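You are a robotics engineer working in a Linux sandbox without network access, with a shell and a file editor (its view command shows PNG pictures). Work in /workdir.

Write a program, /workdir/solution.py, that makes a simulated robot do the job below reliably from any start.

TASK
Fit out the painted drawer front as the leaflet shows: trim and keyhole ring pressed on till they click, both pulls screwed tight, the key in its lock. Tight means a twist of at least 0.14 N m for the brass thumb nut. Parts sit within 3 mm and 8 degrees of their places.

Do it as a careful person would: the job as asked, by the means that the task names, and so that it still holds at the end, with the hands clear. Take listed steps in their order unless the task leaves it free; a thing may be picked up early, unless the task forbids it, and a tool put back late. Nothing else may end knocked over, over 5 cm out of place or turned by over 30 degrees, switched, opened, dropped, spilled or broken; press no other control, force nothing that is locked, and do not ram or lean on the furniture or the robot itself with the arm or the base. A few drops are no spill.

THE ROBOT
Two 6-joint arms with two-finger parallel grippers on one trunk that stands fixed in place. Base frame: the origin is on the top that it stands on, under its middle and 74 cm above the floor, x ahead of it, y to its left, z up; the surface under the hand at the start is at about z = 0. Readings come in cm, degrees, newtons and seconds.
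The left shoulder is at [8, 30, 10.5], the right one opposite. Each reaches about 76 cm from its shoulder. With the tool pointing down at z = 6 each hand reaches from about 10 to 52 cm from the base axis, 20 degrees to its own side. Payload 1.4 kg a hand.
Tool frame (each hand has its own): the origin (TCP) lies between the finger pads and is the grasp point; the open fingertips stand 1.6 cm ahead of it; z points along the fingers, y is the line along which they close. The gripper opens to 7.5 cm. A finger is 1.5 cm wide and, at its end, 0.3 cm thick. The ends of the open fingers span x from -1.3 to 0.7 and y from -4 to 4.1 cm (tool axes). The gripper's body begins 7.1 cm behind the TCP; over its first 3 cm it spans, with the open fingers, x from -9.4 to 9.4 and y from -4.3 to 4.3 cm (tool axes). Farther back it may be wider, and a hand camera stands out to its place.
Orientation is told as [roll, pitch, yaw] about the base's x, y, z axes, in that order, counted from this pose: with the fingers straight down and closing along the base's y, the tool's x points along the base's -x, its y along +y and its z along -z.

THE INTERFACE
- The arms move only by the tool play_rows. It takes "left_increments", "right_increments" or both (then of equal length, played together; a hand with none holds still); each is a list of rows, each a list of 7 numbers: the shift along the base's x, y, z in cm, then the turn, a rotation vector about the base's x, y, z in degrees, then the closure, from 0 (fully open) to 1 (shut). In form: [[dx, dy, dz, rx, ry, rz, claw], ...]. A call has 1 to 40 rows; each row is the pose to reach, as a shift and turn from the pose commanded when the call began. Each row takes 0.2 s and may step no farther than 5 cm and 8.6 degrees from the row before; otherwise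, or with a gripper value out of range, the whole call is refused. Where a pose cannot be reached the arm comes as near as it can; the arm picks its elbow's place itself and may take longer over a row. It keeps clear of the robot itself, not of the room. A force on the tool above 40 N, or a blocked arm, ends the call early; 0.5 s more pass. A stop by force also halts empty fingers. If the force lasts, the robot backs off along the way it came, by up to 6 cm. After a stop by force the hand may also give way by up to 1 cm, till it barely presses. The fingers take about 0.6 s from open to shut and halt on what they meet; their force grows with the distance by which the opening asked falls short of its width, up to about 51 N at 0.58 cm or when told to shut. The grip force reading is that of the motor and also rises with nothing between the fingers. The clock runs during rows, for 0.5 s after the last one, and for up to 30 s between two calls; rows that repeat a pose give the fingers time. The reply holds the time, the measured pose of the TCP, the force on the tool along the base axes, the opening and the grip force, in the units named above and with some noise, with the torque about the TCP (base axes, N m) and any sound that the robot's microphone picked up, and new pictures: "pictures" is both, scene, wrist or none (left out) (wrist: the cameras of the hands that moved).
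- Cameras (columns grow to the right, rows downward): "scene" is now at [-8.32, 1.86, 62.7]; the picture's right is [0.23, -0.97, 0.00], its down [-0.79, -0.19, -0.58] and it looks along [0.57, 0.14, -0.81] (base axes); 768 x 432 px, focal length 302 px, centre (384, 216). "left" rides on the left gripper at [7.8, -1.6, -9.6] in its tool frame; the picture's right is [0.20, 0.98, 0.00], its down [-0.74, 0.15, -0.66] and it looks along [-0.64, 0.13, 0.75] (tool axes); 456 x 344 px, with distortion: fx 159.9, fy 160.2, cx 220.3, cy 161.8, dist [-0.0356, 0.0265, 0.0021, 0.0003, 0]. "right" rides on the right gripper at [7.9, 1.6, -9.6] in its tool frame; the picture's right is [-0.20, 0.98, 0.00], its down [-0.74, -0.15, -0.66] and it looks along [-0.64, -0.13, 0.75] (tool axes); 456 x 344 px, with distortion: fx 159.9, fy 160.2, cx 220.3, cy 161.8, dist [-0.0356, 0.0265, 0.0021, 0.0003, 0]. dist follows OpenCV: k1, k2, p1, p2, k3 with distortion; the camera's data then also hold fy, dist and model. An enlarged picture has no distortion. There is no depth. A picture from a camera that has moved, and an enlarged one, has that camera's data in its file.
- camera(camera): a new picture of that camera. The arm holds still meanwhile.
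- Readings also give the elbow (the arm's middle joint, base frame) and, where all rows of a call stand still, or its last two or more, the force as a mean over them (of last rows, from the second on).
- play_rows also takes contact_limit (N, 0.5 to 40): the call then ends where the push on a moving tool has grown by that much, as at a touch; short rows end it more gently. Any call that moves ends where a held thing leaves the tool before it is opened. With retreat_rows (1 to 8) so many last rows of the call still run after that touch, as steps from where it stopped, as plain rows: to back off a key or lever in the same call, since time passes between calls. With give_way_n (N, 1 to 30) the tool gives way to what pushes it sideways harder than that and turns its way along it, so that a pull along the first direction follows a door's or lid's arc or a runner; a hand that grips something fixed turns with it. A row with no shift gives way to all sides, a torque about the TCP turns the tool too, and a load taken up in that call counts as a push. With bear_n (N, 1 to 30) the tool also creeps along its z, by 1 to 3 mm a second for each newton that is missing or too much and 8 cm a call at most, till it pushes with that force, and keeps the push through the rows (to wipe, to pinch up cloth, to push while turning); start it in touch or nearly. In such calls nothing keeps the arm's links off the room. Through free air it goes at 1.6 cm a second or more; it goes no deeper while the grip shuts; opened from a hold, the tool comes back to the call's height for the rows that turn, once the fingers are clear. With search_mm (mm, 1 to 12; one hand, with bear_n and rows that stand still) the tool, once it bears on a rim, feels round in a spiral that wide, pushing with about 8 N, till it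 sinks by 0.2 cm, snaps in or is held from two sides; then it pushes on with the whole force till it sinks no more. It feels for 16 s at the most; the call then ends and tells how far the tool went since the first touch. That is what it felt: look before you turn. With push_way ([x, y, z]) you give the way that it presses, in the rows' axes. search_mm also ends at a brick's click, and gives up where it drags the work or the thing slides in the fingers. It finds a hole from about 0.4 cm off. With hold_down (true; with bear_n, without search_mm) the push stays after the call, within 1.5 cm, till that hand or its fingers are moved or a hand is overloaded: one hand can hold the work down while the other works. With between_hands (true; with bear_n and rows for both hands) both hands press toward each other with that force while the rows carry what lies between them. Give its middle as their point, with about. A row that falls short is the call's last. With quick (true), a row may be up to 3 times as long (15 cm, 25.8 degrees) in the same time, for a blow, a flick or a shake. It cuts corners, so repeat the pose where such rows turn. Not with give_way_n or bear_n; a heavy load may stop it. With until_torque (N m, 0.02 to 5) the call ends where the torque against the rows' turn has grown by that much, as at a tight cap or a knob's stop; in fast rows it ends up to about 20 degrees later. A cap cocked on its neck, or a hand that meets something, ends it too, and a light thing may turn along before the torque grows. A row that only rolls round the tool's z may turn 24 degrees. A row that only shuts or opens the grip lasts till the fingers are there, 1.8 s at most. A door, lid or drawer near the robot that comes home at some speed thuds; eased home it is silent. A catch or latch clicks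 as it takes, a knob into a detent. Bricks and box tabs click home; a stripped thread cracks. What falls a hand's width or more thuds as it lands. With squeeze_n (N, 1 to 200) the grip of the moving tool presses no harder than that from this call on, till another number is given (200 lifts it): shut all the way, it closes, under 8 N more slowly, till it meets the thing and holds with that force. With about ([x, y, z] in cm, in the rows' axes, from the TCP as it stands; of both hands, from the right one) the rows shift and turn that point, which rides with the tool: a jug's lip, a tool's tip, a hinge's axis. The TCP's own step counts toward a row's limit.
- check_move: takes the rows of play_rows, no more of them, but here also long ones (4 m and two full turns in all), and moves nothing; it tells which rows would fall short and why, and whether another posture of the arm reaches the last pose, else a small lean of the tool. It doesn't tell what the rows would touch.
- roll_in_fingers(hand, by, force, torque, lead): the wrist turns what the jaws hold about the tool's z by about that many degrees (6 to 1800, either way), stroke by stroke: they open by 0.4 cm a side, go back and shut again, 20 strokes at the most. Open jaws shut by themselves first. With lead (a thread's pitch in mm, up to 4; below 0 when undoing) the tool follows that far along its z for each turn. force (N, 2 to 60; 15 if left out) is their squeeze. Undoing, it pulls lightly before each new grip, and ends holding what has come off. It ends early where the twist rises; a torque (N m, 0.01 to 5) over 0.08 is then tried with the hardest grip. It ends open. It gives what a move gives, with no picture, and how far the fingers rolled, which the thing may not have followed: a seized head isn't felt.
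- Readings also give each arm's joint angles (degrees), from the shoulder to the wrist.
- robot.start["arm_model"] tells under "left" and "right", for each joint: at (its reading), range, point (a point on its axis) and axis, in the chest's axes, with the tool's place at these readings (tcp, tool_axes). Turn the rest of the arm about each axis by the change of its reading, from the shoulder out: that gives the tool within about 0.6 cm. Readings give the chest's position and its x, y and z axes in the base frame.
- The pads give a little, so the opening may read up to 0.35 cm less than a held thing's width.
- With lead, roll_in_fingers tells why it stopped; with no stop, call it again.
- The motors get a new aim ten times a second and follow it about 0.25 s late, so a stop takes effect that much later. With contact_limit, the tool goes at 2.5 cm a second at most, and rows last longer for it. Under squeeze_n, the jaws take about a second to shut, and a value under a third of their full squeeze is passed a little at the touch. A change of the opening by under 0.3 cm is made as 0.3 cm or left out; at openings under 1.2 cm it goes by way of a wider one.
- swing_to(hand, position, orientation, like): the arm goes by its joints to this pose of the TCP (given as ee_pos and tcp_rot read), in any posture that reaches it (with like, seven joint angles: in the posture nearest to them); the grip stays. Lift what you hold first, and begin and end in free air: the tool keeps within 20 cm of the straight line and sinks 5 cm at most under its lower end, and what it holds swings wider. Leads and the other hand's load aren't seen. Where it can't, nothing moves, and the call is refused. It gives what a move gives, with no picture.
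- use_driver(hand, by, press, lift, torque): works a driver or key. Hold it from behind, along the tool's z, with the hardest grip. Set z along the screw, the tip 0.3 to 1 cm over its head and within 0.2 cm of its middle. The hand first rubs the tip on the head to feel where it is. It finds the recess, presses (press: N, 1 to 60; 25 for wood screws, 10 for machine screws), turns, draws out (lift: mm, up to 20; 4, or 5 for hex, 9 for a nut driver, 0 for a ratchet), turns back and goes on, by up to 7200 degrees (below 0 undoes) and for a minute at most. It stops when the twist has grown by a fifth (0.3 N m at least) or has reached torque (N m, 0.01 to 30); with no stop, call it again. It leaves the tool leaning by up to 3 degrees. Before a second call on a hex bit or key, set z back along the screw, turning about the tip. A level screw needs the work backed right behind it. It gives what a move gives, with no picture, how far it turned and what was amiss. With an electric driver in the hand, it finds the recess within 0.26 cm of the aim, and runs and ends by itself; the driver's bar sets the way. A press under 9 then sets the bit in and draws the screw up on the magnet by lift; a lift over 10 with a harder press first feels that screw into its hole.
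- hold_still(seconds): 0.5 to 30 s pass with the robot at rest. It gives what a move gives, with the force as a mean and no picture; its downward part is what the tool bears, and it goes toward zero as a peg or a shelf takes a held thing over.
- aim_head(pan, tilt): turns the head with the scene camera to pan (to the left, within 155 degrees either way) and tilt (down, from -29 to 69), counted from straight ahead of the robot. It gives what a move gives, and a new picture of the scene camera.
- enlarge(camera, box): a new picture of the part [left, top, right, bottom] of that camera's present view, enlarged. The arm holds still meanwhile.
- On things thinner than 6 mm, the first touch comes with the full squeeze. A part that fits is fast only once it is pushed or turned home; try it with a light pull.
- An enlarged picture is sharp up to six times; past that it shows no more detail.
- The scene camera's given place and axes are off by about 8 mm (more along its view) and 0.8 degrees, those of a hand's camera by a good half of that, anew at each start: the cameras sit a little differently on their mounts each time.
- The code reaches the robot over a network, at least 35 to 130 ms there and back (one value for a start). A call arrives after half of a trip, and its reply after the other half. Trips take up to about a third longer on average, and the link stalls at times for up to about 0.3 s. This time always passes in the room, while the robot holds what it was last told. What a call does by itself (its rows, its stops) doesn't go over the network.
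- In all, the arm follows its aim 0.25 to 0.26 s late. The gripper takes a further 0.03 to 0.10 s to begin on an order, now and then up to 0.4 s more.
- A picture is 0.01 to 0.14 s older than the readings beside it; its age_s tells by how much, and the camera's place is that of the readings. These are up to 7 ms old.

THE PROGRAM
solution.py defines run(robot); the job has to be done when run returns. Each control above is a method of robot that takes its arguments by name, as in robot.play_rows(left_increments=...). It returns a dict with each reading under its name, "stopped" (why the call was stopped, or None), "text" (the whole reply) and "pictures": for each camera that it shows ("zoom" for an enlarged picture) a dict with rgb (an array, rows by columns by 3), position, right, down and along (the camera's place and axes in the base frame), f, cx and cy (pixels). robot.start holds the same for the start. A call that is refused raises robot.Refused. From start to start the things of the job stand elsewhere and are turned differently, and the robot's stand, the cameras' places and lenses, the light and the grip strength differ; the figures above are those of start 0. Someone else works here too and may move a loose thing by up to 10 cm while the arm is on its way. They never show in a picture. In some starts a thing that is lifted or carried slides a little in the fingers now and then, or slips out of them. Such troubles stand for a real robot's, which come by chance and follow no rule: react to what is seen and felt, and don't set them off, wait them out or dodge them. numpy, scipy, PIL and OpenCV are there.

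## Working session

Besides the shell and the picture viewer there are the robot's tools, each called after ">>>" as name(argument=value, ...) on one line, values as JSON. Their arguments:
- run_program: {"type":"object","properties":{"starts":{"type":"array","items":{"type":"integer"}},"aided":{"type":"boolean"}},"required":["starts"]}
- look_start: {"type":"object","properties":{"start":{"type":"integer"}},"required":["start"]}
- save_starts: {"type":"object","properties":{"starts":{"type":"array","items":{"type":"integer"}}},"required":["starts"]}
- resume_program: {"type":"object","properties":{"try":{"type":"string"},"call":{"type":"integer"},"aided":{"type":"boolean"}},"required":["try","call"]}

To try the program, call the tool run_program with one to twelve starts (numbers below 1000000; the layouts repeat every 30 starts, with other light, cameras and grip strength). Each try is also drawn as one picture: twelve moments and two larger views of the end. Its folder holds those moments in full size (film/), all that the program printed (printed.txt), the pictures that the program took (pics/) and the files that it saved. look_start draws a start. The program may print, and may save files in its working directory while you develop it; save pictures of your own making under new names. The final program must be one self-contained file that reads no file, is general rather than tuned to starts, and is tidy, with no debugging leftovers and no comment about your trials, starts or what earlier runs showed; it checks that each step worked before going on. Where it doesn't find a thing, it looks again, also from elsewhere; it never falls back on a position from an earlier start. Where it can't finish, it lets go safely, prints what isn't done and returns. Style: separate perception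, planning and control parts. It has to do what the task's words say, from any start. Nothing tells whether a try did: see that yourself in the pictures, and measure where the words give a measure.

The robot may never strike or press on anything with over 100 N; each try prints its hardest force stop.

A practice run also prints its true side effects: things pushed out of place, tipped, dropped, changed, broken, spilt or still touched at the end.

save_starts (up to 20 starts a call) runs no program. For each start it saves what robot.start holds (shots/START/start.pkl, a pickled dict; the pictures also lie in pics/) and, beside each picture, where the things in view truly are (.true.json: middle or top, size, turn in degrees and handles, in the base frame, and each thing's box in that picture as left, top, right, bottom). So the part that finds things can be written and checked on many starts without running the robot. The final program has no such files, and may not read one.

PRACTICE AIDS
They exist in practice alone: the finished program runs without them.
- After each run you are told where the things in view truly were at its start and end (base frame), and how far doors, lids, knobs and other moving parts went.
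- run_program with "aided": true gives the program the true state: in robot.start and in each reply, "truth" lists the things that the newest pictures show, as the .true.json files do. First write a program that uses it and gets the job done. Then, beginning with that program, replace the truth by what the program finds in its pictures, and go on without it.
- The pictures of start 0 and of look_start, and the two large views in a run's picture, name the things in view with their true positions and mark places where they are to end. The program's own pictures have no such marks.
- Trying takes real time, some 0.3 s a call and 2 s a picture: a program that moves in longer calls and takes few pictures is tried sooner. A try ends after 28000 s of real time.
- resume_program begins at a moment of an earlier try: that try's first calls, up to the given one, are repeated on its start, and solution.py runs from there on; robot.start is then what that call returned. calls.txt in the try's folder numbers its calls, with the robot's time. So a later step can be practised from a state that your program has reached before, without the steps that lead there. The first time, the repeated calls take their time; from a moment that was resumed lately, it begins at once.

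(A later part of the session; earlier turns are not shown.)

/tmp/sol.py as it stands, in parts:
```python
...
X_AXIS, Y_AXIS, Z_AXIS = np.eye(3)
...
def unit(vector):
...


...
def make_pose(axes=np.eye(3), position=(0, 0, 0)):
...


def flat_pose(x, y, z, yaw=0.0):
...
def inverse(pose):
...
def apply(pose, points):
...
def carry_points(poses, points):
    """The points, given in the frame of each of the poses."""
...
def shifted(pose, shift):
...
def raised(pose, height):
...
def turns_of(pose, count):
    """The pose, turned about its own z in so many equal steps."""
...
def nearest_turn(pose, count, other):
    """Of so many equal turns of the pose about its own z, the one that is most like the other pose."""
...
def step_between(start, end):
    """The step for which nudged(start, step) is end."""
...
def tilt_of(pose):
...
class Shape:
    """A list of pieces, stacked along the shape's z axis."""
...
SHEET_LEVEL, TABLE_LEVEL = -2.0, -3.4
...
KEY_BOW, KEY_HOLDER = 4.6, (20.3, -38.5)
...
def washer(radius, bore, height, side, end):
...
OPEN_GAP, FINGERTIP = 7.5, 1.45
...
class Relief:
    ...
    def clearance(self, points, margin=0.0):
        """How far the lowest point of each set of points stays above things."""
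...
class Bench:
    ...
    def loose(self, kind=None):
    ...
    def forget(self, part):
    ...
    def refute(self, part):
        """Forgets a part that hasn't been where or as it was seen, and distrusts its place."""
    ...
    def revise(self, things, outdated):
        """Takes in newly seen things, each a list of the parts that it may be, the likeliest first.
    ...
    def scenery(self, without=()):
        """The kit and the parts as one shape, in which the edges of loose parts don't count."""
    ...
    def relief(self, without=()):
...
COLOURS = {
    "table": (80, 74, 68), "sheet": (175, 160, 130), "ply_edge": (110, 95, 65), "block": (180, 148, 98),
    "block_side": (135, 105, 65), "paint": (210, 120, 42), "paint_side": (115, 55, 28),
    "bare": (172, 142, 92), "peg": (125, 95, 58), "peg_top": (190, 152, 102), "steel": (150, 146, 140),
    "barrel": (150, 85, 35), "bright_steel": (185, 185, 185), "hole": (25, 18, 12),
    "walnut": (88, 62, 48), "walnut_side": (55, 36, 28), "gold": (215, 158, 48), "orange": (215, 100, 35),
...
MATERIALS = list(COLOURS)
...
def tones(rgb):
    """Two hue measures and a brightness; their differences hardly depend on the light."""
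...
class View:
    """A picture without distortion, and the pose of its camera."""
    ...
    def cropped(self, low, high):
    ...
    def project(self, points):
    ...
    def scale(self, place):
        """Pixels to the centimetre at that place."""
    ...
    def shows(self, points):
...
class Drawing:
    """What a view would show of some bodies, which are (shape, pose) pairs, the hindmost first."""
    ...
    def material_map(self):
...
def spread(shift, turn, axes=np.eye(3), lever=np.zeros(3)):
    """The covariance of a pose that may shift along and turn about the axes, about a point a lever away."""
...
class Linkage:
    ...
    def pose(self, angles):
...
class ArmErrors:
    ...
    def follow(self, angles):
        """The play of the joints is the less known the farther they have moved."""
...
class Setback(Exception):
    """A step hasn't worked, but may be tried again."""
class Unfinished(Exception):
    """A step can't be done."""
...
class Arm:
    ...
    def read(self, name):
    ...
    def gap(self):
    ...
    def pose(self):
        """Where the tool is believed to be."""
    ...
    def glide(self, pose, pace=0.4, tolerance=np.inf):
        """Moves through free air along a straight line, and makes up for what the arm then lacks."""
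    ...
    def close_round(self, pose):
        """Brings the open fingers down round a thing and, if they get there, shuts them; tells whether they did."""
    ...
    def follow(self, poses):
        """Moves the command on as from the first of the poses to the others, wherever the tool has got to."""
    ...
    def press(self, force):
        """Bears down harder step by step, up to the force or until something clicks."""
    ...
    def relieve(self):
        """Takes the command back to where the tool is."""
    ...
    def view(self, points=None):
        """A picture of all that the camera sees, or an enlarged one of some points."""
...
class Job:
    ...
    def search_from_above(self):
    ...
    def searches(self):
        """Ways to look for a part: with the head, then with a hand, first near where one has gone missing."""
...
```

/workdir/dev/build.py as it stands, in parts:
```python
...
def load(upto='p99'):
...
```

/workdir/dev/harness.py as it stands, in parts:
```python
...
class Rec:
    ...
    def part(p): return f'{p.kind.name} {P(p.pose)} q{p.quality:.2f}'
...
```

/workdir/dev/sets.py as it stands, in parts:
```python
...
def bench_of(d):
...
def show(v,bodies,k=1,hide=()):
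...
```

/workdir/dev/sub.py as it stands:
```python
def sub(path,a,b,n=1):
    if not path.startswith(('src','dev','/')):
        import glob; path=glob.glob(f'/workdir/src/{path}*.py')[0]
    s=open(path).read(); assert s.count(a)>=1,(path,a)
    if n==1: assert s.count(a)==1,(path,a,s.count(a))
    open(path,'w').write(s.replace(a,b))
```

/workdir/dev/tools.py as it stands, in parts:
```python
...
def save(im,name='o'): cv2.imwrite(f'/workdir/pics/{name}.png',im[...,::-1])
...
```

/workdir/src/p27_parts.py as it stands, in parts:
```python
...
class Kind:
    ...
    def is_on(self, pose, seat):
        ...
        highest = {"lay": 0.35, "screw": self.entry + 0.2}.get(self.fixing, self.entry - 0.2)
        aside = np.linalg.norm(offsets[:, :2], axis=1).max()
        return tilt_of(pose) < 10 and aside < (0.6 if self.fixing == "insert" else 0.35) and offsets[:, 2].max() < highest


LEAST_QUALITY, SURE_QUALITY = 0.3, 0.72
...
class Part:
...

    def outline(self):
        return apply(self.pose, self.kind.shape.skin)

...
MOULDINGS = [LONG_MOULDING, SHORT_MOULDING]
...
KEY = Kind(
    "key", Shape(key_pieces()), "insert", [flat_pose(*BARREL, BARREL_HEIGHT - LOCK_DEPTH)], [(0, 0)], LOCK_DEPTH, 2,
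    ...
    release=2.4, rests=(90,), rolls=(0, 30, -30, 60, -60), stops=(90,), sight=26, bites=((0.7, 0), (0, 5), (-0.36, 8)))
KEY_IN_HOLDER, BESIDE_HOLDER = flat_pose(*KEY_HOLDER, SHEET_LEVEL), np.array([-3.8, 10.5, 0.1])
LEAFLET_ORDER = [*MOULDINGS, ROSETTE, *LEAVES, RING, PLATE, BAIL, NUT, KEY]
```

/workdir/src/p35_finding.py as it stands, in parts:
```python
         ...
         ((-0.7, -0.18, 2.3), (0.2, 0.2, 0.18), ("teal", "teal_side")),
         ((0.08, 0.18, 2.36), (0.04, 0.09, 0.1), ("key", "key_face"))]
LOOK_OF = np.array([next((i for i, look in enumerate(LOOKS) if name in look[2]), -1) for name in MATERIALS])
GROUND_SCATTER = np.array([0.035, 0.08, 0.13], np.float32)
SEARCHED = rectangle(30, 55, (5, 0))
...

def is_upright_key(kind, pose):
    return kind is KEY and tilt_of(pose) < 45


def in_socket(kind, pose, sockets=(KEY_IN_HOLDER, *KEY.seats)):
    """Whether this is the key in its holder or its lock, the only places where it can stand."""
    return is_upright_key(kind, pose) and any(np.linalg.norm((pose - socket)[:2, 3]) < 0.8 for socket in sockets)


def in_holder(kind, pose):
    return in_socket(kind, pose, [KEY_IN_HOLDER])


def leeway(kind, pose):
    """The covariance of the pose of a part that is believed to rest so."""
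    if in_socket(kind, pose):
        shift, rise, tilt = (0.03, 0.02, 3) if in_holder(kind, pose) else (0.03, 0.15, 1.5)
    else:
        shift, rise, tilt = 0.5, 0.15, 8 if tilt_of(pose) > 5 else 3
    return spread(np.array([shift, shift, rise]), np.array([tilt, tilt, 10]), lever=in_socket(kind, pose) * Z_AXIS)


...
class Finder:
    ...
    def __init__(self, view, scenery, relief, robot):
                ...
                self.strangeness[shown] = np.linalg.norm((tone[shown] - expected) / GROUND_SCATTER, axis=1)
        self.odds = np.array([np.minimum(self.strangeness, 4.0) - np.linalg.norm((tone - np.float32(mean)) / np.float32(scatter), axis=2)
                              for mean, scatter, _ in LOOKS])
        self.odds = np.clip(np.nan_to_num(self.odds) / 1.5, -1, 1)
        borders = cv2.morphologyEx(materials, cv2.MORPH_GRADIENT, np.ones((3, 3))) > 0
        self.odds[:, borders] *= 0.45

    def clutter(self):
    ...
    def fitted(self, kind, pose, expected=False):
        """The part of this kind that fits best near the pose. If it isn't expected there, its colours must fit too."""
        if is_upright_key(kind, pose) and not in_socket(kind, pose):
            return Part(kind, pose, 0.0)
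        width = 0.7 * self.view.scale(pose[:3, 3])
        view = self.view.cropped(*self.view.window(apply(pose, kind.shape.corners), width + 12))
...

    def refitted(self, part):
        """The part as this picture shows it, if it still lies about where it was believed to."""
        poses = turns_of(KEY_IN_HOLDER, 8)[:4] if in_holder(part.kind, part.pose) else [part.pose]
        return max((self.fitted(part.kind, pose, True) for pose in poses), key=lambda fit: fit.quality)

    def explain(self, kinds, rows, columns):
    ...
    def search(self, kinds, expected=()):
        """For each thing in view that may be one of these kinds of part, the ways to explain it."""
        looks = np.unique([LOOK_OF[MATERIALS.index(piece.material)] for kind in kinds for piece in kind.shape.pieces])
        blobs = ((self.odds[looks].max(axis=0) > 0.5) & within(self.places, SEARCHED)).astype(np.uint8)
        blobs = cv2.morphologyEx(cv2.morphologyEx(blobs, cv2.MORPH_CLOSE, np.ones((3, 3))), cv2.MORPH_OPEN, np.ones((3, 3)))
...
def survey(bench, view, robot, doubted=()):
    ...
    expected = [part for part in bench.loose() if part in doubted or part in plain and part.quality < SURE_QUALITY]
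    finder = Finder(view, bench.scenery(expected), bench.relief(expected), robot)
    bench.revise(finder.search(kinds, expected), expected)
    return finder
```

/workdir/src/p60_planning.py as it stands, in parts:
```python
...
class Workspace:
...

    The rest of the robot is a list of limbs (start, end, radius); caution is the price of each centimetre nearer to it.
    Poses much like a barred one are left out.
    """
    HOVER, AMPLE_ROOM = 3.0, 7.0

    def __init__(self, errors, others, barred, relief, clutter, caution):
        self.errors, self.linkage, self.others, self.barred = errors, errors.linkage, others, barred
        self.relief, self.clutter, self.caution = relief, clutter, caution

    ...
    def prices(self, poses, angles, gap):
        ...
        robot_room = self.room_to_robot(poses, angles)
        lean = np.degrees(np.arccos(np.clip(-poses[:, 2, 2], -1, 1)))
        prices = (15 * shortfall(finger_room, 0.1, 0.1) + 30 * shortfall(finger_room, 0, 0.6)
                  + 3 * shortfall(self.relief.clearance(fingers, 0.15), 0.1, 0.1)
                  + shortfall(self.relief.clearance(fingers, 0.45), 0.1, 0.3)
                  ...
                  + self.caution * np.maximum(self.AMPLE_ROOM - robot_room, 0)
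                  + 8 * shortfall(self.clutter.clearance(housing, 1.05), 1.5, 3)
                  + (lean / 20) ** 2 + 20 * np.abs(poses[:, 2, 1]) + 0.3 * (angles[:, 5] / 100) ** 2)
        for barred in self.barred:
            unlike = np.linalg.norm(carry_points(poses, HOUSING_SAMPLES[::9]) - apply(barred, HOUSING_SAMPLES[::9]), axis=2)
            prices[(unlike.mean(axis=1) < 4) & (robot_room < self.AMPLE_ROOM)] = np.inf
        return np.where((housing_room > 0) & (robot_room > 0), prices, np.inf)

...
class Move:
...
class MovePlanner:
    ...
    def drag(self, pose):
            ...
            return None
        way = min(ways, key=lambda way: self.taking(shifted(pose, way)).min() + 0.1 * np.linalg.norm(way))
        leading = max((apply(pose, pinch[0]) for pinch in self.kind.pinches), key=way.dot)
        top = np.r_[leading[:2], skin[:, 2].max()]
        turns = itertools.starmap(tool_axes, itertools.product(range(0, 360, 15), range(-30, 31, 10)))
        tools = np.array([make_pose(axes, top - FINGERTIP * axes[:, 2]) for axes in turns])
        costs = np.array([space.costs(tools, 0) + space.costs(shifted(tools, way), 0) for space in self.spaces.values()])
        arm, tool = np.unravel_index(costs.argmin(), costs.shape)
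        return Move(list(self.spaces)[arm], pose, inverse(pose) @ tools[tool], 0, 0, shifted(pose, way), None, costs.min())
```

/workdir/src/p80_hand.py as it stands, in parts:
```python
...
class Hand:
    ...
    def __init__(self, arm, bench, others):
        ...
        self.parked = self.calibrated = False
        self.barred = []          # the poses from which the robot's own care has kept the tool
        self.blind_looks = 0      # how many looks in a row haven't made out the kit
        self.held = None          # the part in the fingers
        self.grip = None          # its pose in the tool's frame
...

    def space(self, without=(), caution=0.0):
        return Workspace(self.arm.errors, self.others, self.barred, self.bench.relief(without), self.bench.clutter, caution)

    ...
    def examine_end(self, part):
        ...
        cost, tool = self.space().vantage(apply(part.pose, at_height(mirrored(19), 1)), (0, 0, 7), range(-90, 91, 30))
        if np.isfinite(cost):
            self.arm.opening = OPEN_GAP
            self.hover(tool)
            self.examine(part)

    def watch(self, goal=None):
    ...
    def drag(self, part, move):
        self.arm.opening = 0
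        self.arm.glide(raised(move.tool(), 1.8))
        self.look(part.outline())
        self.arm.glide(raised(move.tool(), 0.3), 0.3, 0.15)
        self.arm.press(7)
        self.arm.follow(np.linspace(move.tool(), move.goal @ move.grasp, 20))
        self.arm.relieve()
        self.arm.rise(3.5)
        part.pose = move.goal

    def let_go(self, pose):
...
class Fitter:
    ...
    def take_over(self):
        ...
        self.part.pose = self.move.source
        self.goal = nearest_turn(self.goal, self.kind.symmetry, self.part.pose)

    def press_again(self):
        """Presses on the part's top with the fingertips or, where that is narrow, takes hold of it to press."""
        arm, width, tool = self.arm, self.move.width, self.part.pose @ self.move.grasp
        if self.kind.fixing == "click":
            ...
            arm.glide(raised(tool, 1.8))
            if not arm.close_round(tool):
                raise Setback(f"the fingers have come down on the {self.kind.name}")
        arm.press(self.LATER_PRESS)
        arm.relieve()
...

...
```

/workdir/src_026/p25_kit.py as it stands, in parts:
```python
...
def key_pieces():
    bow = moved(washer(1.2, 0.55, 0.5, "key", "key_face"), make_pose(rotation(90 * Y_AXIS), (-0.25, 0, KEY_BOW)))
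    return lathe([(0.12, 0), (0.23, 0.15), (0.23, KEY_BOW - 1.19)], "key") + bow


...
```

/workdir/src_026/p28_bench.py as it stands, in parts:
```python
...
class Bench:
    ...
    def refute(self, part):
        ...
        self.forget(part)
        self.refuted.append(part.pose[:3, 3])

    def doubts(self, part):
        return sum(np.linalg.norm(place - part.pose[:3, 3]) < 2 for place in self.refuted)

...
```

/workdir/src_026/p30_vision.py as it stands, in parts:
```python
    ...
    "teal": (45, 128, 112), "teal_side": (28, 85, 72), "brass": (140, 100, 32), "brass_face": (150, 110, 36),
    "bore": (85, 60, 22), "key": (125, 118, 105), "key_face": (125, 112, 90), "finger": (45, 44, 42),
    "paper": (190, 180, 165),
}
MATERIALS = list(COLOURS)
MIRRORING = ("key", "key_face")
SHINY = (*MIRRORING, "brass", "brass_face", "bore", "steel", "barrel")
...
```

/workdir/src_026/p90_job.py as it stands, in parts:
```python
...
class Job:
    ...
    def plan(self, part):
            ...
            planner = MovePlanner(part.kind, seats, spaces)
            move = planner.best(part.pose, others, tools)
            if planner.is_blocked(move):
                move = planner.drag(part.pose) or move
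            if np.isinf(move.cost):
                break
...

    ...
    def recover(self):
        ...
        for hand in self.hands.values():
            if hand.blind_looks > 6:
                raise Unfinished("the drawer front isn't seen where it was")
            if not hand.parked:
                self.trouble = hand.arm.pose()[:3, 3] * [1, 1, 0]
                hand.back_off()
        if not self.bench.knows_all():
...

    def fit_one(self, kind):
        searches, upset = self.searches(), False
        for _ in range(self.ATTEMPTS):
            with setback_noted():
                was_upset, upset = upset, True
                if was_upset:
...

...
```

```bash
cd /workdir && cat > dev/t.py <<'EOF'
from sub import sub
sub('p27','''        aside = np.linalg.norm(offsets[:, :2], axis=1).max()
        return tilt_of(pose) < 10 and aside < (0.6 if self.fixing == "insert" else 0.35) and offsets[:, 2].max() < highest
''','''        aside, turn = np.linalg.norm(offsets[:, :2], axis=1).max(), step_between(pose, nearest_turn(seat, self.symmetry, pose))[5]
        placed = aside < 0.6 and abs(turn) < 7 if self.fixing == "insert" else aside < 0.35
        return placed and tilt_of(pose) < 10 and offsets[:, 2].max() < highest
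''')
sub('p27','''KEY_IN_HOLDER, BESIDE_HOLDER = flat_pose(*KEY_HOLDER, SHEET_LEVEL), np.array([-3.8, 10.5, 0.1])
''','''KEY_IN_HOLDER, BESIDE_HOLDER = flat_pose(*KEY_HOLDER, SHEET_LEVEL), np.array([-3.8, 10.5, 0.1])
KEY_SOCKETS = [KEY_IN_HOLDER, *KEY.seats]
''')
sub('p35','''def is_upright_key(kind, pose):
    return kind is KEY and tilt_of(pose) < 45


def in_socket(kind, pose, sockets=(KEY_IN_HOLDER, *KEY.seats)):
    """Whether this is the key in its holder or its lock, the only places where it can stand."""
    return is_upright_key(kind, pose) and any(np.linalg.norm((pose - socket)[:2, 3]) < 0.8 for socket in sockets)


def in_holder(kind, pose):
    return in_socket(kind, pose, [KEY_IN_HOLDER])


def leeway(kind, pose):
    """The covariance of the pose of a part that is believed to rest so."""
    if in_socket(kind, pose):
        shift, rise, tilt = (0.03, 0.02, 3) if in_holder(kind, pose) else (0.03, 0.15, 1.5)
    else:
        shift, rise, tilt = 0.5, 0.15, 8 if tilt_of(pose) > 5 else 3
    return spread(np.array([shift, shift, rise]), np.array([tilt, tilt, 10]), lever=in_socket(kind, pose) * Z_AXIS)
''','''def socket_of(kind, pose):
    """The holder or the lock, if this is the key and it stands there."""
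    return next((socket for socket in KEY_SOCKETS
                 if kind is KEY and tilt_of(pose) < 45 and np.linalg.norm((pose - socket)[:2, 3]) < 0.8), None)


def in_holder(kind, pose):
    return socket_of(kind, pose) is KEY_IN_HOLDER


def leeway(kind, pose):
    """The covariance of the pose of a part that is believed to rest so."""
    if socket_of(kind, pose) is not None:
        rise, tilt = (0.02, 3) if in_holder(kind, pose) else (0.15, 1.5)
        return spread(np.array([0.03, 0.03, rise]), np.array([tilt, tilt, 10]), lever=Z_AXIS)
    tilt = 3 if tilt_of(pose) < 5 else 15 if kind is KEY else 8
    middle = (kind is KEY) * KEY_BOW / 2 * pose[:3, 2]
    return spread(np.array([0.5, 0.5, 0.15]), np.array([tilt, tilt, 10]), lever=middle)
''')
sub('p35','''        if is_upright_key(kind, pose) and not in_socket(kind, pose):
            return Part(kind, pose, 0.0)
''','''        if kind is KEY and tilt_of(pose) < 30 and socket_of(kind, pose) is None:
            return Part(kind, pose, 0.0)
''')
sub('p35','''        poses = turns_of(KEY_IN_HOLDER, 8)[:4] if in_holder(part.kind, part.pose) else [part.pose]
        return max((self.fitted(part.kind, pose, True) for pose in poses), key=lambda fit: fit.quality)
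''','''        socket = socket_of(part.kind, part.pose)
        if socket is not None:
            return max((self.fitted(KEY, pose, True) for pose in turns_of(socket, 8)[:4]), key=lambda fit: fit.quality)
        best = self.fitted(part.kind, part.pose, True)
        while LEAST_QUALITY < best.quality < 0.85:
            better = self.fitted(part.kind, best.pose, True)
            if better.quality < best.quality + 0.03:
                break
            best = better
        return best
''')
sub('p35','''    finder = Finder(view, bench.scenery(expected), bench.relief(expected), robot)
    bench.revise(finder.search(kinds, expected), expected)
''','''    finder = Finder(view, bench.scenery(expected), bench.relief(expected), robot)
    if KEY in kinds and all(part in expected for part in bench.loose(KEY)):
        expected += [part for part in (Part(KEY, socket) for socket in KEY_SOCKETS) if view.shows(part.outline())]
    bench.revise(finder.search(kinds, expected), expected)
''')
EOF
cd dev && python3 t.py && cd .. && grep -n "in_socket\|is_upright" src/*.py; cat > dev/keytest.py <<'EOF'
from sets import *
import sys,time
S=pickle.load(open('../pics/lyingkey.pkl','rb'))
ims=[]
for d in S:
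    b=bench_of(d); b.parts=[p for p in b.parts if p.seat is not None]
    v=View(*d['view']); robot=[(Shape(p),T) for p,T in d['robot']]
    t=time.time(); survey(b,v,robot)
    ks=b.loose()
    print(d['name'],'%.1fs'%(time.time()-t),[(p.pose[:3,3].round(2),apply(p.pose,[0,0,KEY_BOW]).round(2),'roll %.0f'%np.degrees(np.arcsin(p.pose[2,1])),'q%.2f'%p.quality) for p in ks])
EOF
cd dev; python3 keytest.py | sed 's/array//g'
```

```text
026_9 1258 0.9s [(([ 0.41,  0.  , -1.33]), ([ 0.37, -0.02,  3.27]), 'roll 0', 'q0.35')]
026_9 1262 1.0s [(([ 0.41,  0.  , -1.28]), ([ 0.34, -0.03,  3.32]), 'roll -0', 'q0.58')]
026_9 1270 0.8s [(([ 0.39,  0.01, -1.22]), ([ 0.42, -0.02,  3.38]), 'roll 0', 'q0.41')]
026_9 1278 1.2s [(([-0.07,  0.34,  1.07]), ([-3.78, -2.37,  1.11]), 'roll 47', 'q0.33')]
026_9 1284 0.8s [(([ 0.37, -0.02, -1.21]), ([0.53, 0.08, 3.39]), 'roll 0', 'q0.40')]
```

```bash
cd /workdir/dev && cat > t.py <<'EOF'
from sets import *
S=pickle.load(open('../pics/lyingkey.pkl','rb'))
_f=sol.Finder.fitted; F=[]
def fitted(s,kind,pose,expected=False):
    p=_f(s,kind,pose,expected)
    if not expected:
        _,vo,ar=s.support(kind,p.pose,0)
        if np.linalg.norm(p.middle()-[-2,-1,1])<4: F.append((p.quality,pose,p.pose)); print('   fit',pose[:3,3].round(2),pose[:3,2].round(2),'r%.0f'%np.degrees(np.arcsin(pose[2,1])),'->',p.pose[:3,3].round(2),p.pose[:3,2].round(2),'r%.0f'%np.degrees(np.arcsin(p.pose[2,1])),'q%.2f sup %.2f'%(p.quality,vo/ar))
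    return p
sol.Finder.fitted=fitted
ims=[]
for d in S[1:]:
    F.clear(); print(d['name'])
    b=bench_of(d); b.parts=[p for p in b.parts if p.seat is not None]
    v=View(*d['view']); robot=[(Shape(p),T) for p,T in d['robot']]
    survey(b,v,robot)
    if F:
        q,p0,p1=max(F,key=lambda f:f[0])
        c=v.project(np.array([[-2.,-1,1]]))[0].astype(int); r=int(4.5*v.scale(np.array([-2.,-1,1])))
        vv=v.cropped(np.maximum(c-r,0),c+r)
        ims.append(np.vstack([cv2.resize(show(vv,[(KEY.shape,p)],4),(360,360),interpolation=cv2.INTER_AREA) for p in (p0,p1)]))
save(np.hstack(ims))
EOF
python3 t.py
```

```text
026_9 1262
   fit [-0.9  -5.76  1.16] [-0.65  0.76  0.  ] r0 -> [-0.9  -5.99  1.9 ] [-0.58  0.76 -0.29] r-6 q0.13 sup 0.22
   fit [ 0.58 -4.1   1.21] [-0.94  0.33  0.  ] r30 -> [-0.24 -4.31  2.68] [-0.75  0.43 -0.5 ] r6 q0.45 sup 0.36
   fit [ 0.93 -3.01  1.21] [-1.    0.08  0.  ] r30 -> [ 0.28 -3.25  2.44] [-0.87  0.2  -0.45] r14 q0.34 sup 0.33
   fit [-0.11 -5.03  1.23] [-0.82  0.57  0.  ] r0 -> [ 0.01 -5.03  1.96] [-0.78  0.54 -0.3 ] r0 q0.15 sup 0.21
026_9 1270
   fit [-1.04 -6.04  0.85] [-0.59  0.81  0.  ] r0 -> [-1.25 -6.15  1.38] [-0.47  0.85 -0.24] r-5 q0.16 sup 0.22
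   fit [-0.76 -5.86  0.25] [-0.59  0.81  0.  ] r0 -> [-0.84 -5.86  0.51] [-0.54  0.83 -0.12] r-7 q0.21 sup 0.29
   fit [-0.34 -5.44  1.23] [-0.78  0.62  0.  ] r-0 -> [-1.31 -5.53  2.57] [-0.48  0.72 -0.5 ] r-7 q0.39 sup 0.35
   fit [ 0.3  -4.63  1.42] [-0.92  0.4   0.  ] r30 -> [ 0.06 -5.01  1.88] [-0.82  0.54 -0.22] r23 q0.16 sup 0.25
   fit [ 0.41 -4.54  1.21] [-0.92  0.4   0.  ] r30 -> [ 0.18 -4.9   1.63] [-0.84  0.52 -0.18] r23 q0.16 sup 0.25
   fit [ 0.92 -3.35  1.21] [-0.99  0.15  0.  ] r30 -> [ 0.23 -3.87  2.43] [-0.81  0.36 -0.46] r9 q0.34 sup 0.37
026_9 1278
   fit [ 0.68 -3.72  1.18] [-0.96  0.29  0.  ] r-60 -> [ 0.52 -4.16  1.3 ] [-0.92  0.38 -0.07] r-49 q0.28 sup 0.22
   fit [ 0.19 -4.86  1.36] [-0.85  0.53  0.  ] r-60 -> [ 0.01 -4.92  1.45] [-0.84  0.54 -0.04] r-53 q0.28 sup 0.22
   fit [ 0.34 -0.11  1.15] [-0.88 -0.47  0.  ] r60 -> [-0.07  0.34  1.07] [-0.81 -0.59  0.01] r47 q0.33 sup 0.25
   fit [-8.27 -2.14  0.81] [ 1.   -0.03  0.  ] r30 -> [-8.31 -1.77 -0.05] [ 0.92 -0.12  0.36] r29 q0.15 sup 0.15
026_9 1284
   fit [0.13 0.57 1.  ] [-0.77 -0.63 -0.  ] r30 -> [-0.12  0.45  1.17] [-0.78 -0.62 -0.06] r35 q0.32 sup 0.25
   fit [ 0.52 -0.36  1.02] [-0.91 -0.41  0.  ] r0 -> [ 0.2  -0.09  1.43] [-0.85 -0.51 -0.12] r33 q0.27 sup 0.23
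   fit [-0.14  0.55  1.05] [-0.77 -0.63  0.  ] r0 -> [-0.14  0.51  1.21] [-0.78 -0.62 -0.06] r34 q0.29 sup 0.23
   fit [ 0.79 -0.33  1.  ] [-0.91 -0.41  0.  ] r30 -> [ 0.25 -0.21  1.35] [-0.85 -0.51 -0.12] r34 q0.27 sup 0.23
```

View /workdir/pics/o.png

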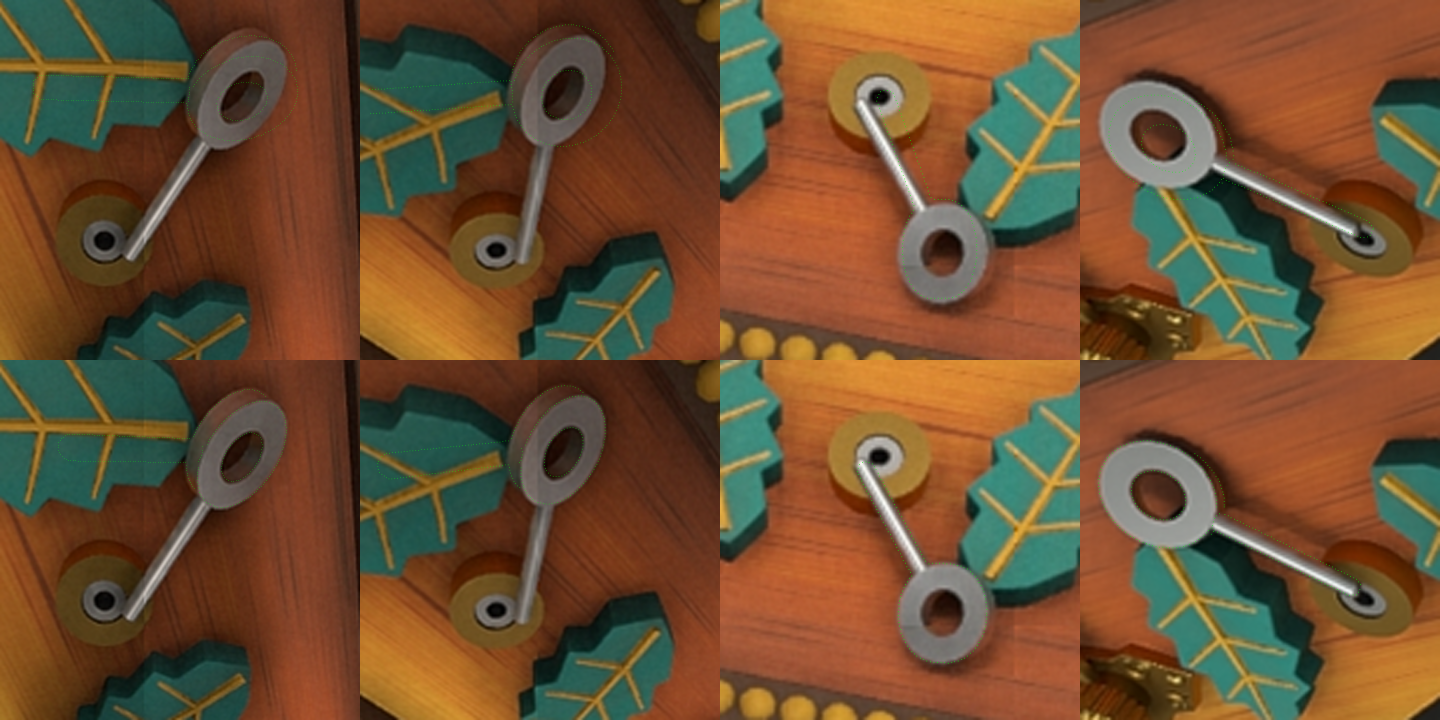

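```bash
cd /workdir && cat > dev/t2.py <<'EOF'
from sub import sub
sub('p25','''washer(1.2, 0.55, 0.5, "key", "key_face")''','''washer(1.2, 0.55, 0.5, "key_rim", "key_face")''')
sub('p30','''"key": (125, 118, 105), "key_face": (125, 112, 90), "finger": (45, 44, 42),
    "paper"''','''"key": (125, 118, 105), "key_face": (125, 112, 90), "key_rim": (125, 118, 105),
    "finger": (45, 44, 42), "paper"''')
sub('p30','''MIRRORING = ("key", "key_face")''','''MIRRORING = ("key", "key_face", "key_rim")''')
sub('p35','''        self.odds = np.array([np.minimum(self.strangeness, 4.0) - np.linalg.norm((tone - np.float32(mean)) / np.float32(scatter), axis=2)
                              for mean, scatter, _ in LOOKS])
        self.odds = np.clip(np.nan_to_num(self.odds) / 1.5, -1, 1)
''','''        unlike = np.array([np.linalg.norm((tone - np.float32(mean)) / np.float32(scatter), axis=2) for mean, scatter, _ in LOOKS])
        odds, on_parts = np.minimum(self.strangeness, 4.0) - unlike, LOOK_OF[materials] >= 0
        odds[KEY_LOOK, on_parts] = (np.minimum(unlike[:KEY_LOOK].min(axis=0), 4.0) - unlike[KEY_LOOK])[on_parts]
        self.odds = np.clip(np.nan_to_num(odds) / 1.5, -1, 1)
''')
sub('p35','''GROUND_SCATTER = ''','''KEY_LOOK = LOOK_OF[MATERIALS.index("key")]
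GROUND_SCATTER = ''')
sub('p35','''        looks = np.unique([LOOK_OF[MATERIALS.index(piece.material)] for kind in kinds for piece in kind.shape.pieces])
''','''        looks = list({LOOK_OF[MATERIALS.index(piece.material)] for kind in kinds for piece in kind.shape.pieces} - {-1})
''')
sub('p28','''        self.refuted.append(part.pose[:3, 3])''','''        self.refuted.append(part.middle())''')
sub('p28','''np.linalg.norm(place - part.pose[:3, 3]) < 2''','''np.linalg.norm(place - part.middle()) < 2''')
EOF
cd dev && python3 t2.py && python3 t.py | cut -c1-150 | head -40; cat > t2.py <<'EOF'
from sets import *
S=pickle.load(open('../pics/lyingkey.pkl','rb'))
for d in S[1:]:
    v=View(*d['view']); b=bench_of(d); b.parts=[p for p in b.parts if p.seat is not None]
    T=make_pose(Rotation.from_euler('ZYZ',[-142,92,40],degrees=True).as_matrix(),(-0.1,0.4,1.13))
    f=Finder(v,b.scenery(),b.relief(),[]); 
    p=max((f.fitted(KEY,T@flat_pose(0,0,0,a),True) for a in (0,-80)),key=lambda p:p.quality)
    dr=Drawing(v,[(KEY.shape,p.pose)]); m=dr.material_map(); tone=tones(v.smooth)
    sh=Drawing(v,[(b.scenery(),np.eye(4))]).material_map()==MATERIALS.index('sheet')
    if sh.sum()>800: tone+=tones(COLOURS['sheet'])-np.median(tone[sh],axis=0)
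    print(d['name'],'q%.2f'%p.quality,p.pose[:3,3],*[(n,np.percentile(tone[cv2.erode((m==MATERIALS.index(n)).astype('u1'),np.ones((3,3)))>0],[15,50,85],axis=0).T.round(2).tolist()) for n in('key','key_face')])
EOF
python3 t2.py | sed -E 's/([0-9]\.[0-9]{2})[0-9]+/\1/g'
```

```text
026_9 1262
   fit [-0.11 -5.03  1.23] [-0.82  0.57  0.  ] r0 -> [ 0.01 -5.03  1.95] [-0.78  0.54 -0.3 ] r1 q0.17 sup 0.24
   fit [-0.9  -5.76  1.16] [-0.65  0.76  0.  ] r0 -> [-0.9  -5.98  1.89] [-0.58  0.76 -0.29] r-6 q0.14 sup 0.22
   fit [ 0.4  -4.04  1.23] [-0.94  0.33  0.  ] r0 -> [-0.23 -4.28  2.6 ] [-0.76  0.43 -0.49] r6 q0.43 sup 0.37
   fit [ 0.91 -3.09  1.21] [-1.    0.08  0.  ] r30 -> [ 0.19 -3.49  2.56] [-0.85  0.25 -0.46] r12 q0.41 sup 0.36
   fit [-0.42 -0.    1.81] [-0.74 -0.67  0.  ] r-30 -> [-0.21  0.1   1.79] [-0.76 -0.65  0.01] r-21 q0.35 sup 0.37
   fit [-0.35  0.23  1.38] [-0.74 -0.67  0.  ] r-30 -> [-0.04  0.13  1.93] [-0.79 -0.56 -0.23] r-51 q0.14 sup 0.14
   fit [-0.3   0.44  1.  ] [-0.74 -0.67  0.  ] r30 -> [-0.1   0.41  1.21] [-0.78 -0.63 -0.08] r32 q0.83 sup 0.53
   fit [-0.42  0.18  1.36] [-0.74 -0.67  0.  ] r0 -> [-0.09  0.37  1.34] [-0.78 -0.62 -0.09] r33 q0.91 sup 0.58
   fit [-0.37  0.36  1.02] [-0.74 -0.67  0.  ] r0 -> [-0.1   0.42  1.2 ] [-0.78 -0.63 -0.09] r32 q0.83 sup 0.53
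   fit [-0.37  0.03  1.83] [-0.74 -0.67  0.  ] r-60 -> [-0.08  0.02  2.37] [-0.77 -0.57 -0.29] r-63 q0.18 sup 0.16
   fit [-0.27  0.4   1.15] [-0.74 -0.67  0.  ] r-60 -> [-0.1   0.24  1.77] [-0.77 -0.59 -0.26] r-62 q0.19 sup 0.18
026_9 1270
   fit [-0.49 -5.44  1.23] [-0.78  0.62  0.  ] r-0 -> [-1.39 -5.58  2.59] [-0.47  0.73 -0.5 ] r-7 q0.39 sup 0.35
   fit [ 0.24 -4.59  1.23] [-0.92  0.4   0.  ] r0 -> [ 0.18 -4.96  1.72] [-0.81  0.53 -0.23] r3 q0.16 sup 0.22
   fit [-4.81 -2.73  1.71] [0.93 0.36 0.  ] r-30 -> [-4.78 -2.64  1.93] [ 0.93  0.36 -0.09] r-43 q0.20 sup 0.35
   fit [-4.79 -2.75  2.05] [0.93 0.36 0.  ] r-60 -> [-4.93 -2.97  2.5 ] [ 0.87  0.44 -0.2 ] r-58 q0.30 sup 0.44
026_9 1278
   fit [-5.26 -2.09  1.87] [0.96 0.27 0.  ] r-60 -> [-4.99 -1.83  1.67] [0.96 0.26 0.09] r-64 q0.17 sup 0.24
   fit [-8.13 -1.16  0.82] [ 0.97 -0.25  0.  ] r30 -> [-8.18 -0.97  0.2 ] [ 0.92 -0.29  0.26] r33 q0.18 sup 0.17
   fit [-8.28 -2.34  0.81] [1.   0.01 0.  ] r30 -> [-8.29 -2.31 -0.19] [ 0.91 -0.    0.42] r26 q0.18 sup 0.18
   fit [-8.15 -2.47  0.65] [1.   0.01 0.  ] r0 -> [-8.17 -2.23 -0.41] [ 0.89 -0.06  0.46] r-18 q0.00 sup -0.15
026_9 1284
   fit [0.13 0.57 1.  ] [-0.77 -0.63 -0.  ] r30 -> [-0.13  0.46  1.17] [-0.78 -0.62 -0.06] r34 q0.46 sup 0.36
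   fit [ 0.66 -0.2   1.  ] [-0.91 -0.41  0.  ] r30 -> [ 0.24 -0.18  1.37] [-0.85 -0.51 -0.12] r34 q0.32 sup 0.27
   fit [ 0.43 -0.09  1.02] [-0.91 -0.41  0.  ] r0 -> [-0.09  0.47  1.31] [-0.8  -0.6  -0.07] r33 q0.46 sup 0.36
   fit [0.04 0.61 1.15] [-0.77 -0.63  0.  ] r60 -> [-0.2   0.61  1.32] [-0.77 -0.63 -0.07] r34 q0.45 sup 0.35Traceback (most recent call last):
  File "/workdir/dev/t2.py", line 11, in <module>
    print(d['name'],'q%.2f'%p.quality,p.pose[:3,3],*[(n,np.percentile(tone[cv2.erode((m==MATERIALS.index(n)).astype('u1'),np.ones((3,3)))>0],[15,50,85],axis=0).T.round(2).tolist()) for n in('key','key_face')])
                                                        ~~~~~~~~~~~~~^^^^^^^^^^^^^^^^^^^^^^^^^^^^^^^^^^^^^^^^^^^^^^^^^^^^^^^^^^^^^^^^^^^^^^^^^^^^^^^^^^^^^^^^^^
    return _quantile_unchecked(
        a, q, axis, out, overwrite_input, method, keepdims, weights)
    return _ureduce(a,
                    func=_quantile_ureduce_func,
    ...<5 lines>...
                    overwrite_input=overwrite_input,
                    method=method)
    r = func(a, **kwargs)
    result = _quantile(arr,
                       quantiles=q,
    ...<2 lines>...
                       out=out,
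                       weights=wgt)
    slices_having_nans = np.isnan(arr[-1, ...])
                                  ~~~^^^^^^^^^
IndexError: index -1 is out of bounds for axis 0 with size 0
```

```bash
cd /workdir && cat > dev/t2.py <<'EOF'
from sub import sub
sub('p60','''    The rest of the robot is a list of limbs (start, end, radius); caution is the price of each centimetre nearer to it.
    Poses much like a barred one are left out.
    """''','''    The rest of the robot is a list of limbs (start, end, radius); caution is the price of each centimetre nearer to it.
    `shunned` lists (pose, price) pairs: poses much like these cost that much more.
    """''')
sub('p60','''    def __init__(self, errors, others, barred, relief, clutter, caution):
        self.errors, self.linkage, self.others, self.barred = errors, errors.linkage, others, barred''','''    def __init__(self, errors, others, shunned, relief, clutter, caution):
        self.errors, self.linkage, self.others, self.shunned = errors, errors.linkage, others, shunned''')
sub('p60','''        lean = np.degrees(np.arccos(np.clip(-poses[:, 2, 2], -1, 1)))
''','''        lean = np.degrees(np.arccos(np.clip(-poses[:, 2, 2], -1, 1)))
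        camera_elevation = np.degrees(np.arcsin(poses[:, 2, :3] @ unit(CAMERA_PLACE - PAD)))
''')
sub('p60','''                  + 8 * shortfall(self.clutter.clearance(housing, 1.05), 1.5, 3)
''','''                  + 8 * shortfall(self.clutter.clearance(housing, 1.05), 1.5, 3) + 8 * shortfall(camera_elevation, 22, 15)
''')
sub('p60','''        for barred in self.barred:
            unlike = np.linalg.norm(carry_points(poses, HOUSING_SAMPLES[::9]) - apply(barred, HOUSING_SAMPLES[::9]), axis=2)
            prices[(unlike.mean(axis=1) < 4) & (robot_room < self.AMPLE_ROOM)] = np.inf
''','''        for pose, price in self.shunned:
            apart = housing[:, ::9] - apply(pose, HOUSING_SAMPLES[::9])
            alike = np.linalg.norm(apart * [1, 1, np.isinf(price)], axis=2).mean(axis=1) < 4
            prices[alike & (np.isfinite(price) | (robot_room < self.AMPLE_ROOM))] += price
''')
sub('p80','''        self.barred = []          # the poses from which the robot's own care has kept the tool
''','''        self.barred = []          # the poses from which the robot's own care has kept the tool
        self.unlucky = []         # those in which it has had a setback with the present part
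''')
sub('p80','''        return Workspace(self.arm.errors, self.others, self.barred, self.bench.relief(without), self.bench.clutter, caution)''','''        shunned = [(pose, np.inf) for pose in self.barred] + [(pose, 3.0) for pose in self.unlucky]
        return Workspace(self.arm.errors, self.others, shunned, self.bench.relief(without), self.bench.clutter, caution)''')
sub('p90','''            if hand.blind_looks > 6:
                raise Unfinished("the drawer front isn't seen where it was")
            if not hand.parked:
''','''            if not hand.parked:
                hand.unlucky.append(hand.arm.pose())
''')
sub('p90','''        searches, upset = self.searches(), False
''','''        searches, upset = self.searches(), False
        for hand in self.hands.values():
            hand.unlucky = []
''')
# dragging and rolling over
sub('p60','''        way = min(ways, key=lambda way: self.taking(shifted(pose, way)).min() + 0.1 * np.linalg.norm(way))
        leading = max((apply(pose, pinch[0]) for pinch in self.kind.pinches), key=way.dot)
        top = np.r_[leading[:2], skin[:, 2].max()]
        turns = itertools.starmap(tool_axes, itertools.product(range(0, 360, 15), range(-30, 31, 10)))
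        tools = np.array([make_pose(axes, top - FINGERTIP * axes[:, 2]) for axes in turns])
        costs = np.array([space.costs(tools, 0) + space.costs(shifted(tools, way), 0) for space in self.spaces.values()])
        arm, tool = np.unravel_index(costs.argmin(), costs.shape)
        return Move(list(self.spaces)[arm], pose, inverse(pose) @ tools[tool], 0, 0, shifted(pose, way), None, costs.min())
''','''        way = min(ways, key=lambda way: self.taking(shifted(pose, way)).min() + 0.1 * np.linalg.norm(way))
        return self.stroke(pose, [max(self.pinched_places(pose), key=way.dot)], way)

    def roll_over(self, pose):
        """The best way to tip a fallen moulding toward its base, by drawing the shut fingers across its top."""
        return self.stroke(pose, self.pinched_places(pose), -2.5 * unit(pose[:3, 2] * [1, 1, 0]))

    def pinched_places(self, pose):
        return apply(pose, [pinch[0] for pinch in self.kind.pinches])

    def stroke(self, pose, places, way):
        """The best way to set the shut fingers on the part, above one of the places, and to draw them along the way."""
        skin = apply(pose, self.kind.shape.skin)
        tops = [np.r_[place[:2], skin[np.linalg.norm(skin - place, axis=1) < 2, 2].max()] for place in places]
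        turns = list(itertools.starmap(tool_axes, itertools.product(range(0, 360, 15), range(-30, 31, 10))))
        tools = np.array([make_pose(axes, top - FINGERTIP * axes[:, 2]) for top in tops for axes in turns])
        costs = np.array([space.costs(tools, 0) + space.costs(shifted(tools, way), 0) for space in self.spaces.values()])
        costs += np.repeat(0.2 * np.arange(len(tops)), len(turns))
        arm, tool = np.unravel_index(costs.argmin(), costs.shape)
        return Move(list(self.spaces)[arm], pose, inverse(pose) @ tools[tool], 0, 0, shifted(pose, way), None, costs.min())
''')
sub('p90','''            move = planner.best(part.pose, others, tools)
            if planner.is_blocked(move):
                move = planner.drag(part.pose) or move
''','''            move = planner.roll_over(part.pose) if part.has_fallen_over() else planner.best(part.pose, others, tools)
            if move.width and planner.is_blocked(move):
                move = planner.drag(part.pose) or move
''')
sub('p27','''    def outline(self):''','''    def has_fallen_over(self):
        return self.kind in MOULDINGS and tilt_of(self.pose) > 50

    def outline(self):''')
sub('p80','''        self.arm.opening = 0
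        self.arm.glide(raised(move.tool(), 1.8))
        self.look(part.outline())
        self.arm.glide(raised(move.tool(), 0.3), 0.3, 0.15)
        self.arm.press(7)
        self.arm.follow(np.linspace(move.tool(), move.goal @ move.grasp, 20))
        self.arm.relieve()
        self.arm.rise(3.5)
        part.pose = move.goal
''','''        """Draws the shut fingers along on the part, which is then to be looked for anew."""
        self.arm.opening = 0
        self.arm.glide(raised(move.tool(), 1.8))
        self.look(part.outline())
        self.arm.glide(raised(move.tool(), 0.3), 0.3, 0.15)
        self.bench.forget(part)
        self.arm.press(6 if part.has_fallen_over() else 12)
        self.arm.follow(np.linspace(move.tool(), move.goal @ move.grasp, 20))
        self.arm.relieve()
        self.arm.rise(3.5)
''')
sub('p80','''        if np.isfinite(cost):
            self.arm.opening = OPEN_GAP
            self.hover(tool)
            self.examine(part)
''','''        if np.isfinite(cost):
            self.arm.opening = OPEN_GAP
            self.hover(tool)
            self.examine(part)
''')
sub('p80','''        self.goal = nearest_turn(self.goal, self.kind.symmetry, self.part.pose)

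    def press_again''','''        self.goal = nearest_turn(self.goal, self.kind.symmetry, self.part.pose)
        if self.kind is KEY:
            self.press_again()

    def press_again''')
sub('p80','''            if not arm.close_round(tool):
                raise Setback(f"the fingers have come down on the {self.kind.name}")
''','''            self.hand.width = width
            if not arm.close_round(tool) or not self.hand.grips():
                self.hand.bench.refute(self.part)
                raise Setback(f"the fingers have missed the {self.kind.name}")
''')
EOF
cd dev && python3 t2.py; cd ..; grep -n "def searches" -A9 src/p90*; grep -n "def unit" -A4 src/p10*
```

```text
54:    def searches(self):
55-        """Ways to look for a part: with the head, then with a hand, first near where one has gone missing."""
56-        for _ in range(3):
57-            yield self.search_from_above
58-            for place in sorted(self.SEARCH_PLACES, key=lambda place: np.linalg.norm(place - self.trouble)):
59-                yield functools.partial(self.search_near, place)
60-            yield self.bench.expect_key
61-
62-    def take_stock(self):
63-        """Looks round once, until all the parts are well seen, so that no hand comes down on one."""
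11:def unit(vector):
12-    vector = np.asarray(vector, float)
13-    return vector / max(np.linalg.norm(vector), 1e-12)
14-
15-
```

```bash
cd /workdir && cat > dev/t2.py <<'EOF'
from sub import sub
sub('p90','''            hand.drag(part, move)
            return False
''','''            hand.drag(part, move)
            self.search_from_above()
            return False
''')
EOF
cd dev && python3 t2.py; cat > drop.py <<'EOF'
"""Practice only: opens the fingers at chosen moments, to try the recovery."""
import numpy as np, sys, os
PLAN={}   # start -> list of (letter, mode), taken in order when that kind is taken
def plan_for(start):
    return eval(open('/workdir/dev/drop_plan.txt').read()).get(start,'')
def patch(G,say):
    start=int(os.getcwd().split('start')[-1].split('_')[0]); rng=np.random.default_rng(start)
    todo=[(w[0],w[1]) for w in plan_for(start).split()]; K=dict(zip('LSRlrgPBNK',G['LEAFLET_ORDER'])); st={}
    take,play=G['Hand'].take,G['Arm'].play
    def take2(s,part,move):
        st.clear(); job=next((t for t in todo if K[t[0]] is part.kind),None)
        if job and move.seat is not None or job and job[1] in 'lt':
            st.update(hand=s,job=job,mode=job[1])
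            if job[1]=='-': todo.remove(job); st.clear()
        return take(s,part,move)
    def play2(s,steps,openings=None,free=False,**k):
        if not st or not st['hand'].held or s is not st['hand'].arm: return play(s,steps,openings,free,**k)
        names={sys._getframe(i).f_code.co_name for i in range(1,6)}; mode=st['mode']
        if mode=='l': n=max(1,sum(x[2]<2.5 for x in steps))
        elif mode in 'ts' and 'swing' in names: n=int(rng.integers(1,len(steps)+1)) if mode=='t' or rng.random()<.5 else 1
        elif mode=='a' and 'alight' in names: n=int(rng.integers(max(1,len(steps)-3),len(steps)+1))
        else: return play(s,steps,openings,free,**k)
        hand=st['hand']; todo.remove(st['job']); st.clear()
        play(s,steps[:n],None,True)
        if mode=='s':
            axis=hand.held_pose()[:3,1]*rng.choice([-1,1])
            play(s,[np.r_[0,0,0,axis*a] for a in np.linspace(0,55,9)[1:]],None,True)
        say('DROP',mode,hand.held.kind.name,hand.held_pose()[:3,3])
        g=s.gap()+(2.5 if mode=='s' else 1.0)
        play(s,[np.zeros(6)]*3,[g]*3,True)
        if mode=='s':
            play(s,[np.r_[0,0,0,-axis*a] for a in np.linspace(0,55,9)[1:]],None,True)
        play(s,[np.zeros(6)]*3,[0]*3,True)
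        return 'the held thing left the tool'
    G['Hand'].take=take2; G['Arm'].play=play2
EOF
cat > drop_plan.txt <<'EOF'
{30:'Kl', 31:'Kl', 32:'Kt', 33:'Kt', 34:'Ka', 35:'Kl Kt', 36:'Kt Ka', 37:'Ls', 38:'Ss Ss', 39:'Ls Ss', 40:'Ss Ss'}
EOF
cd .. && python3 dev/build.py "only={30:'K',31:'K',32:'K',33:'K',34:'gK',35:'K',36:'gK',37:'L',38:'SS',39:'LS',40:'SS'},wall=800,extra='drop'"
```

```text
(no output)
```

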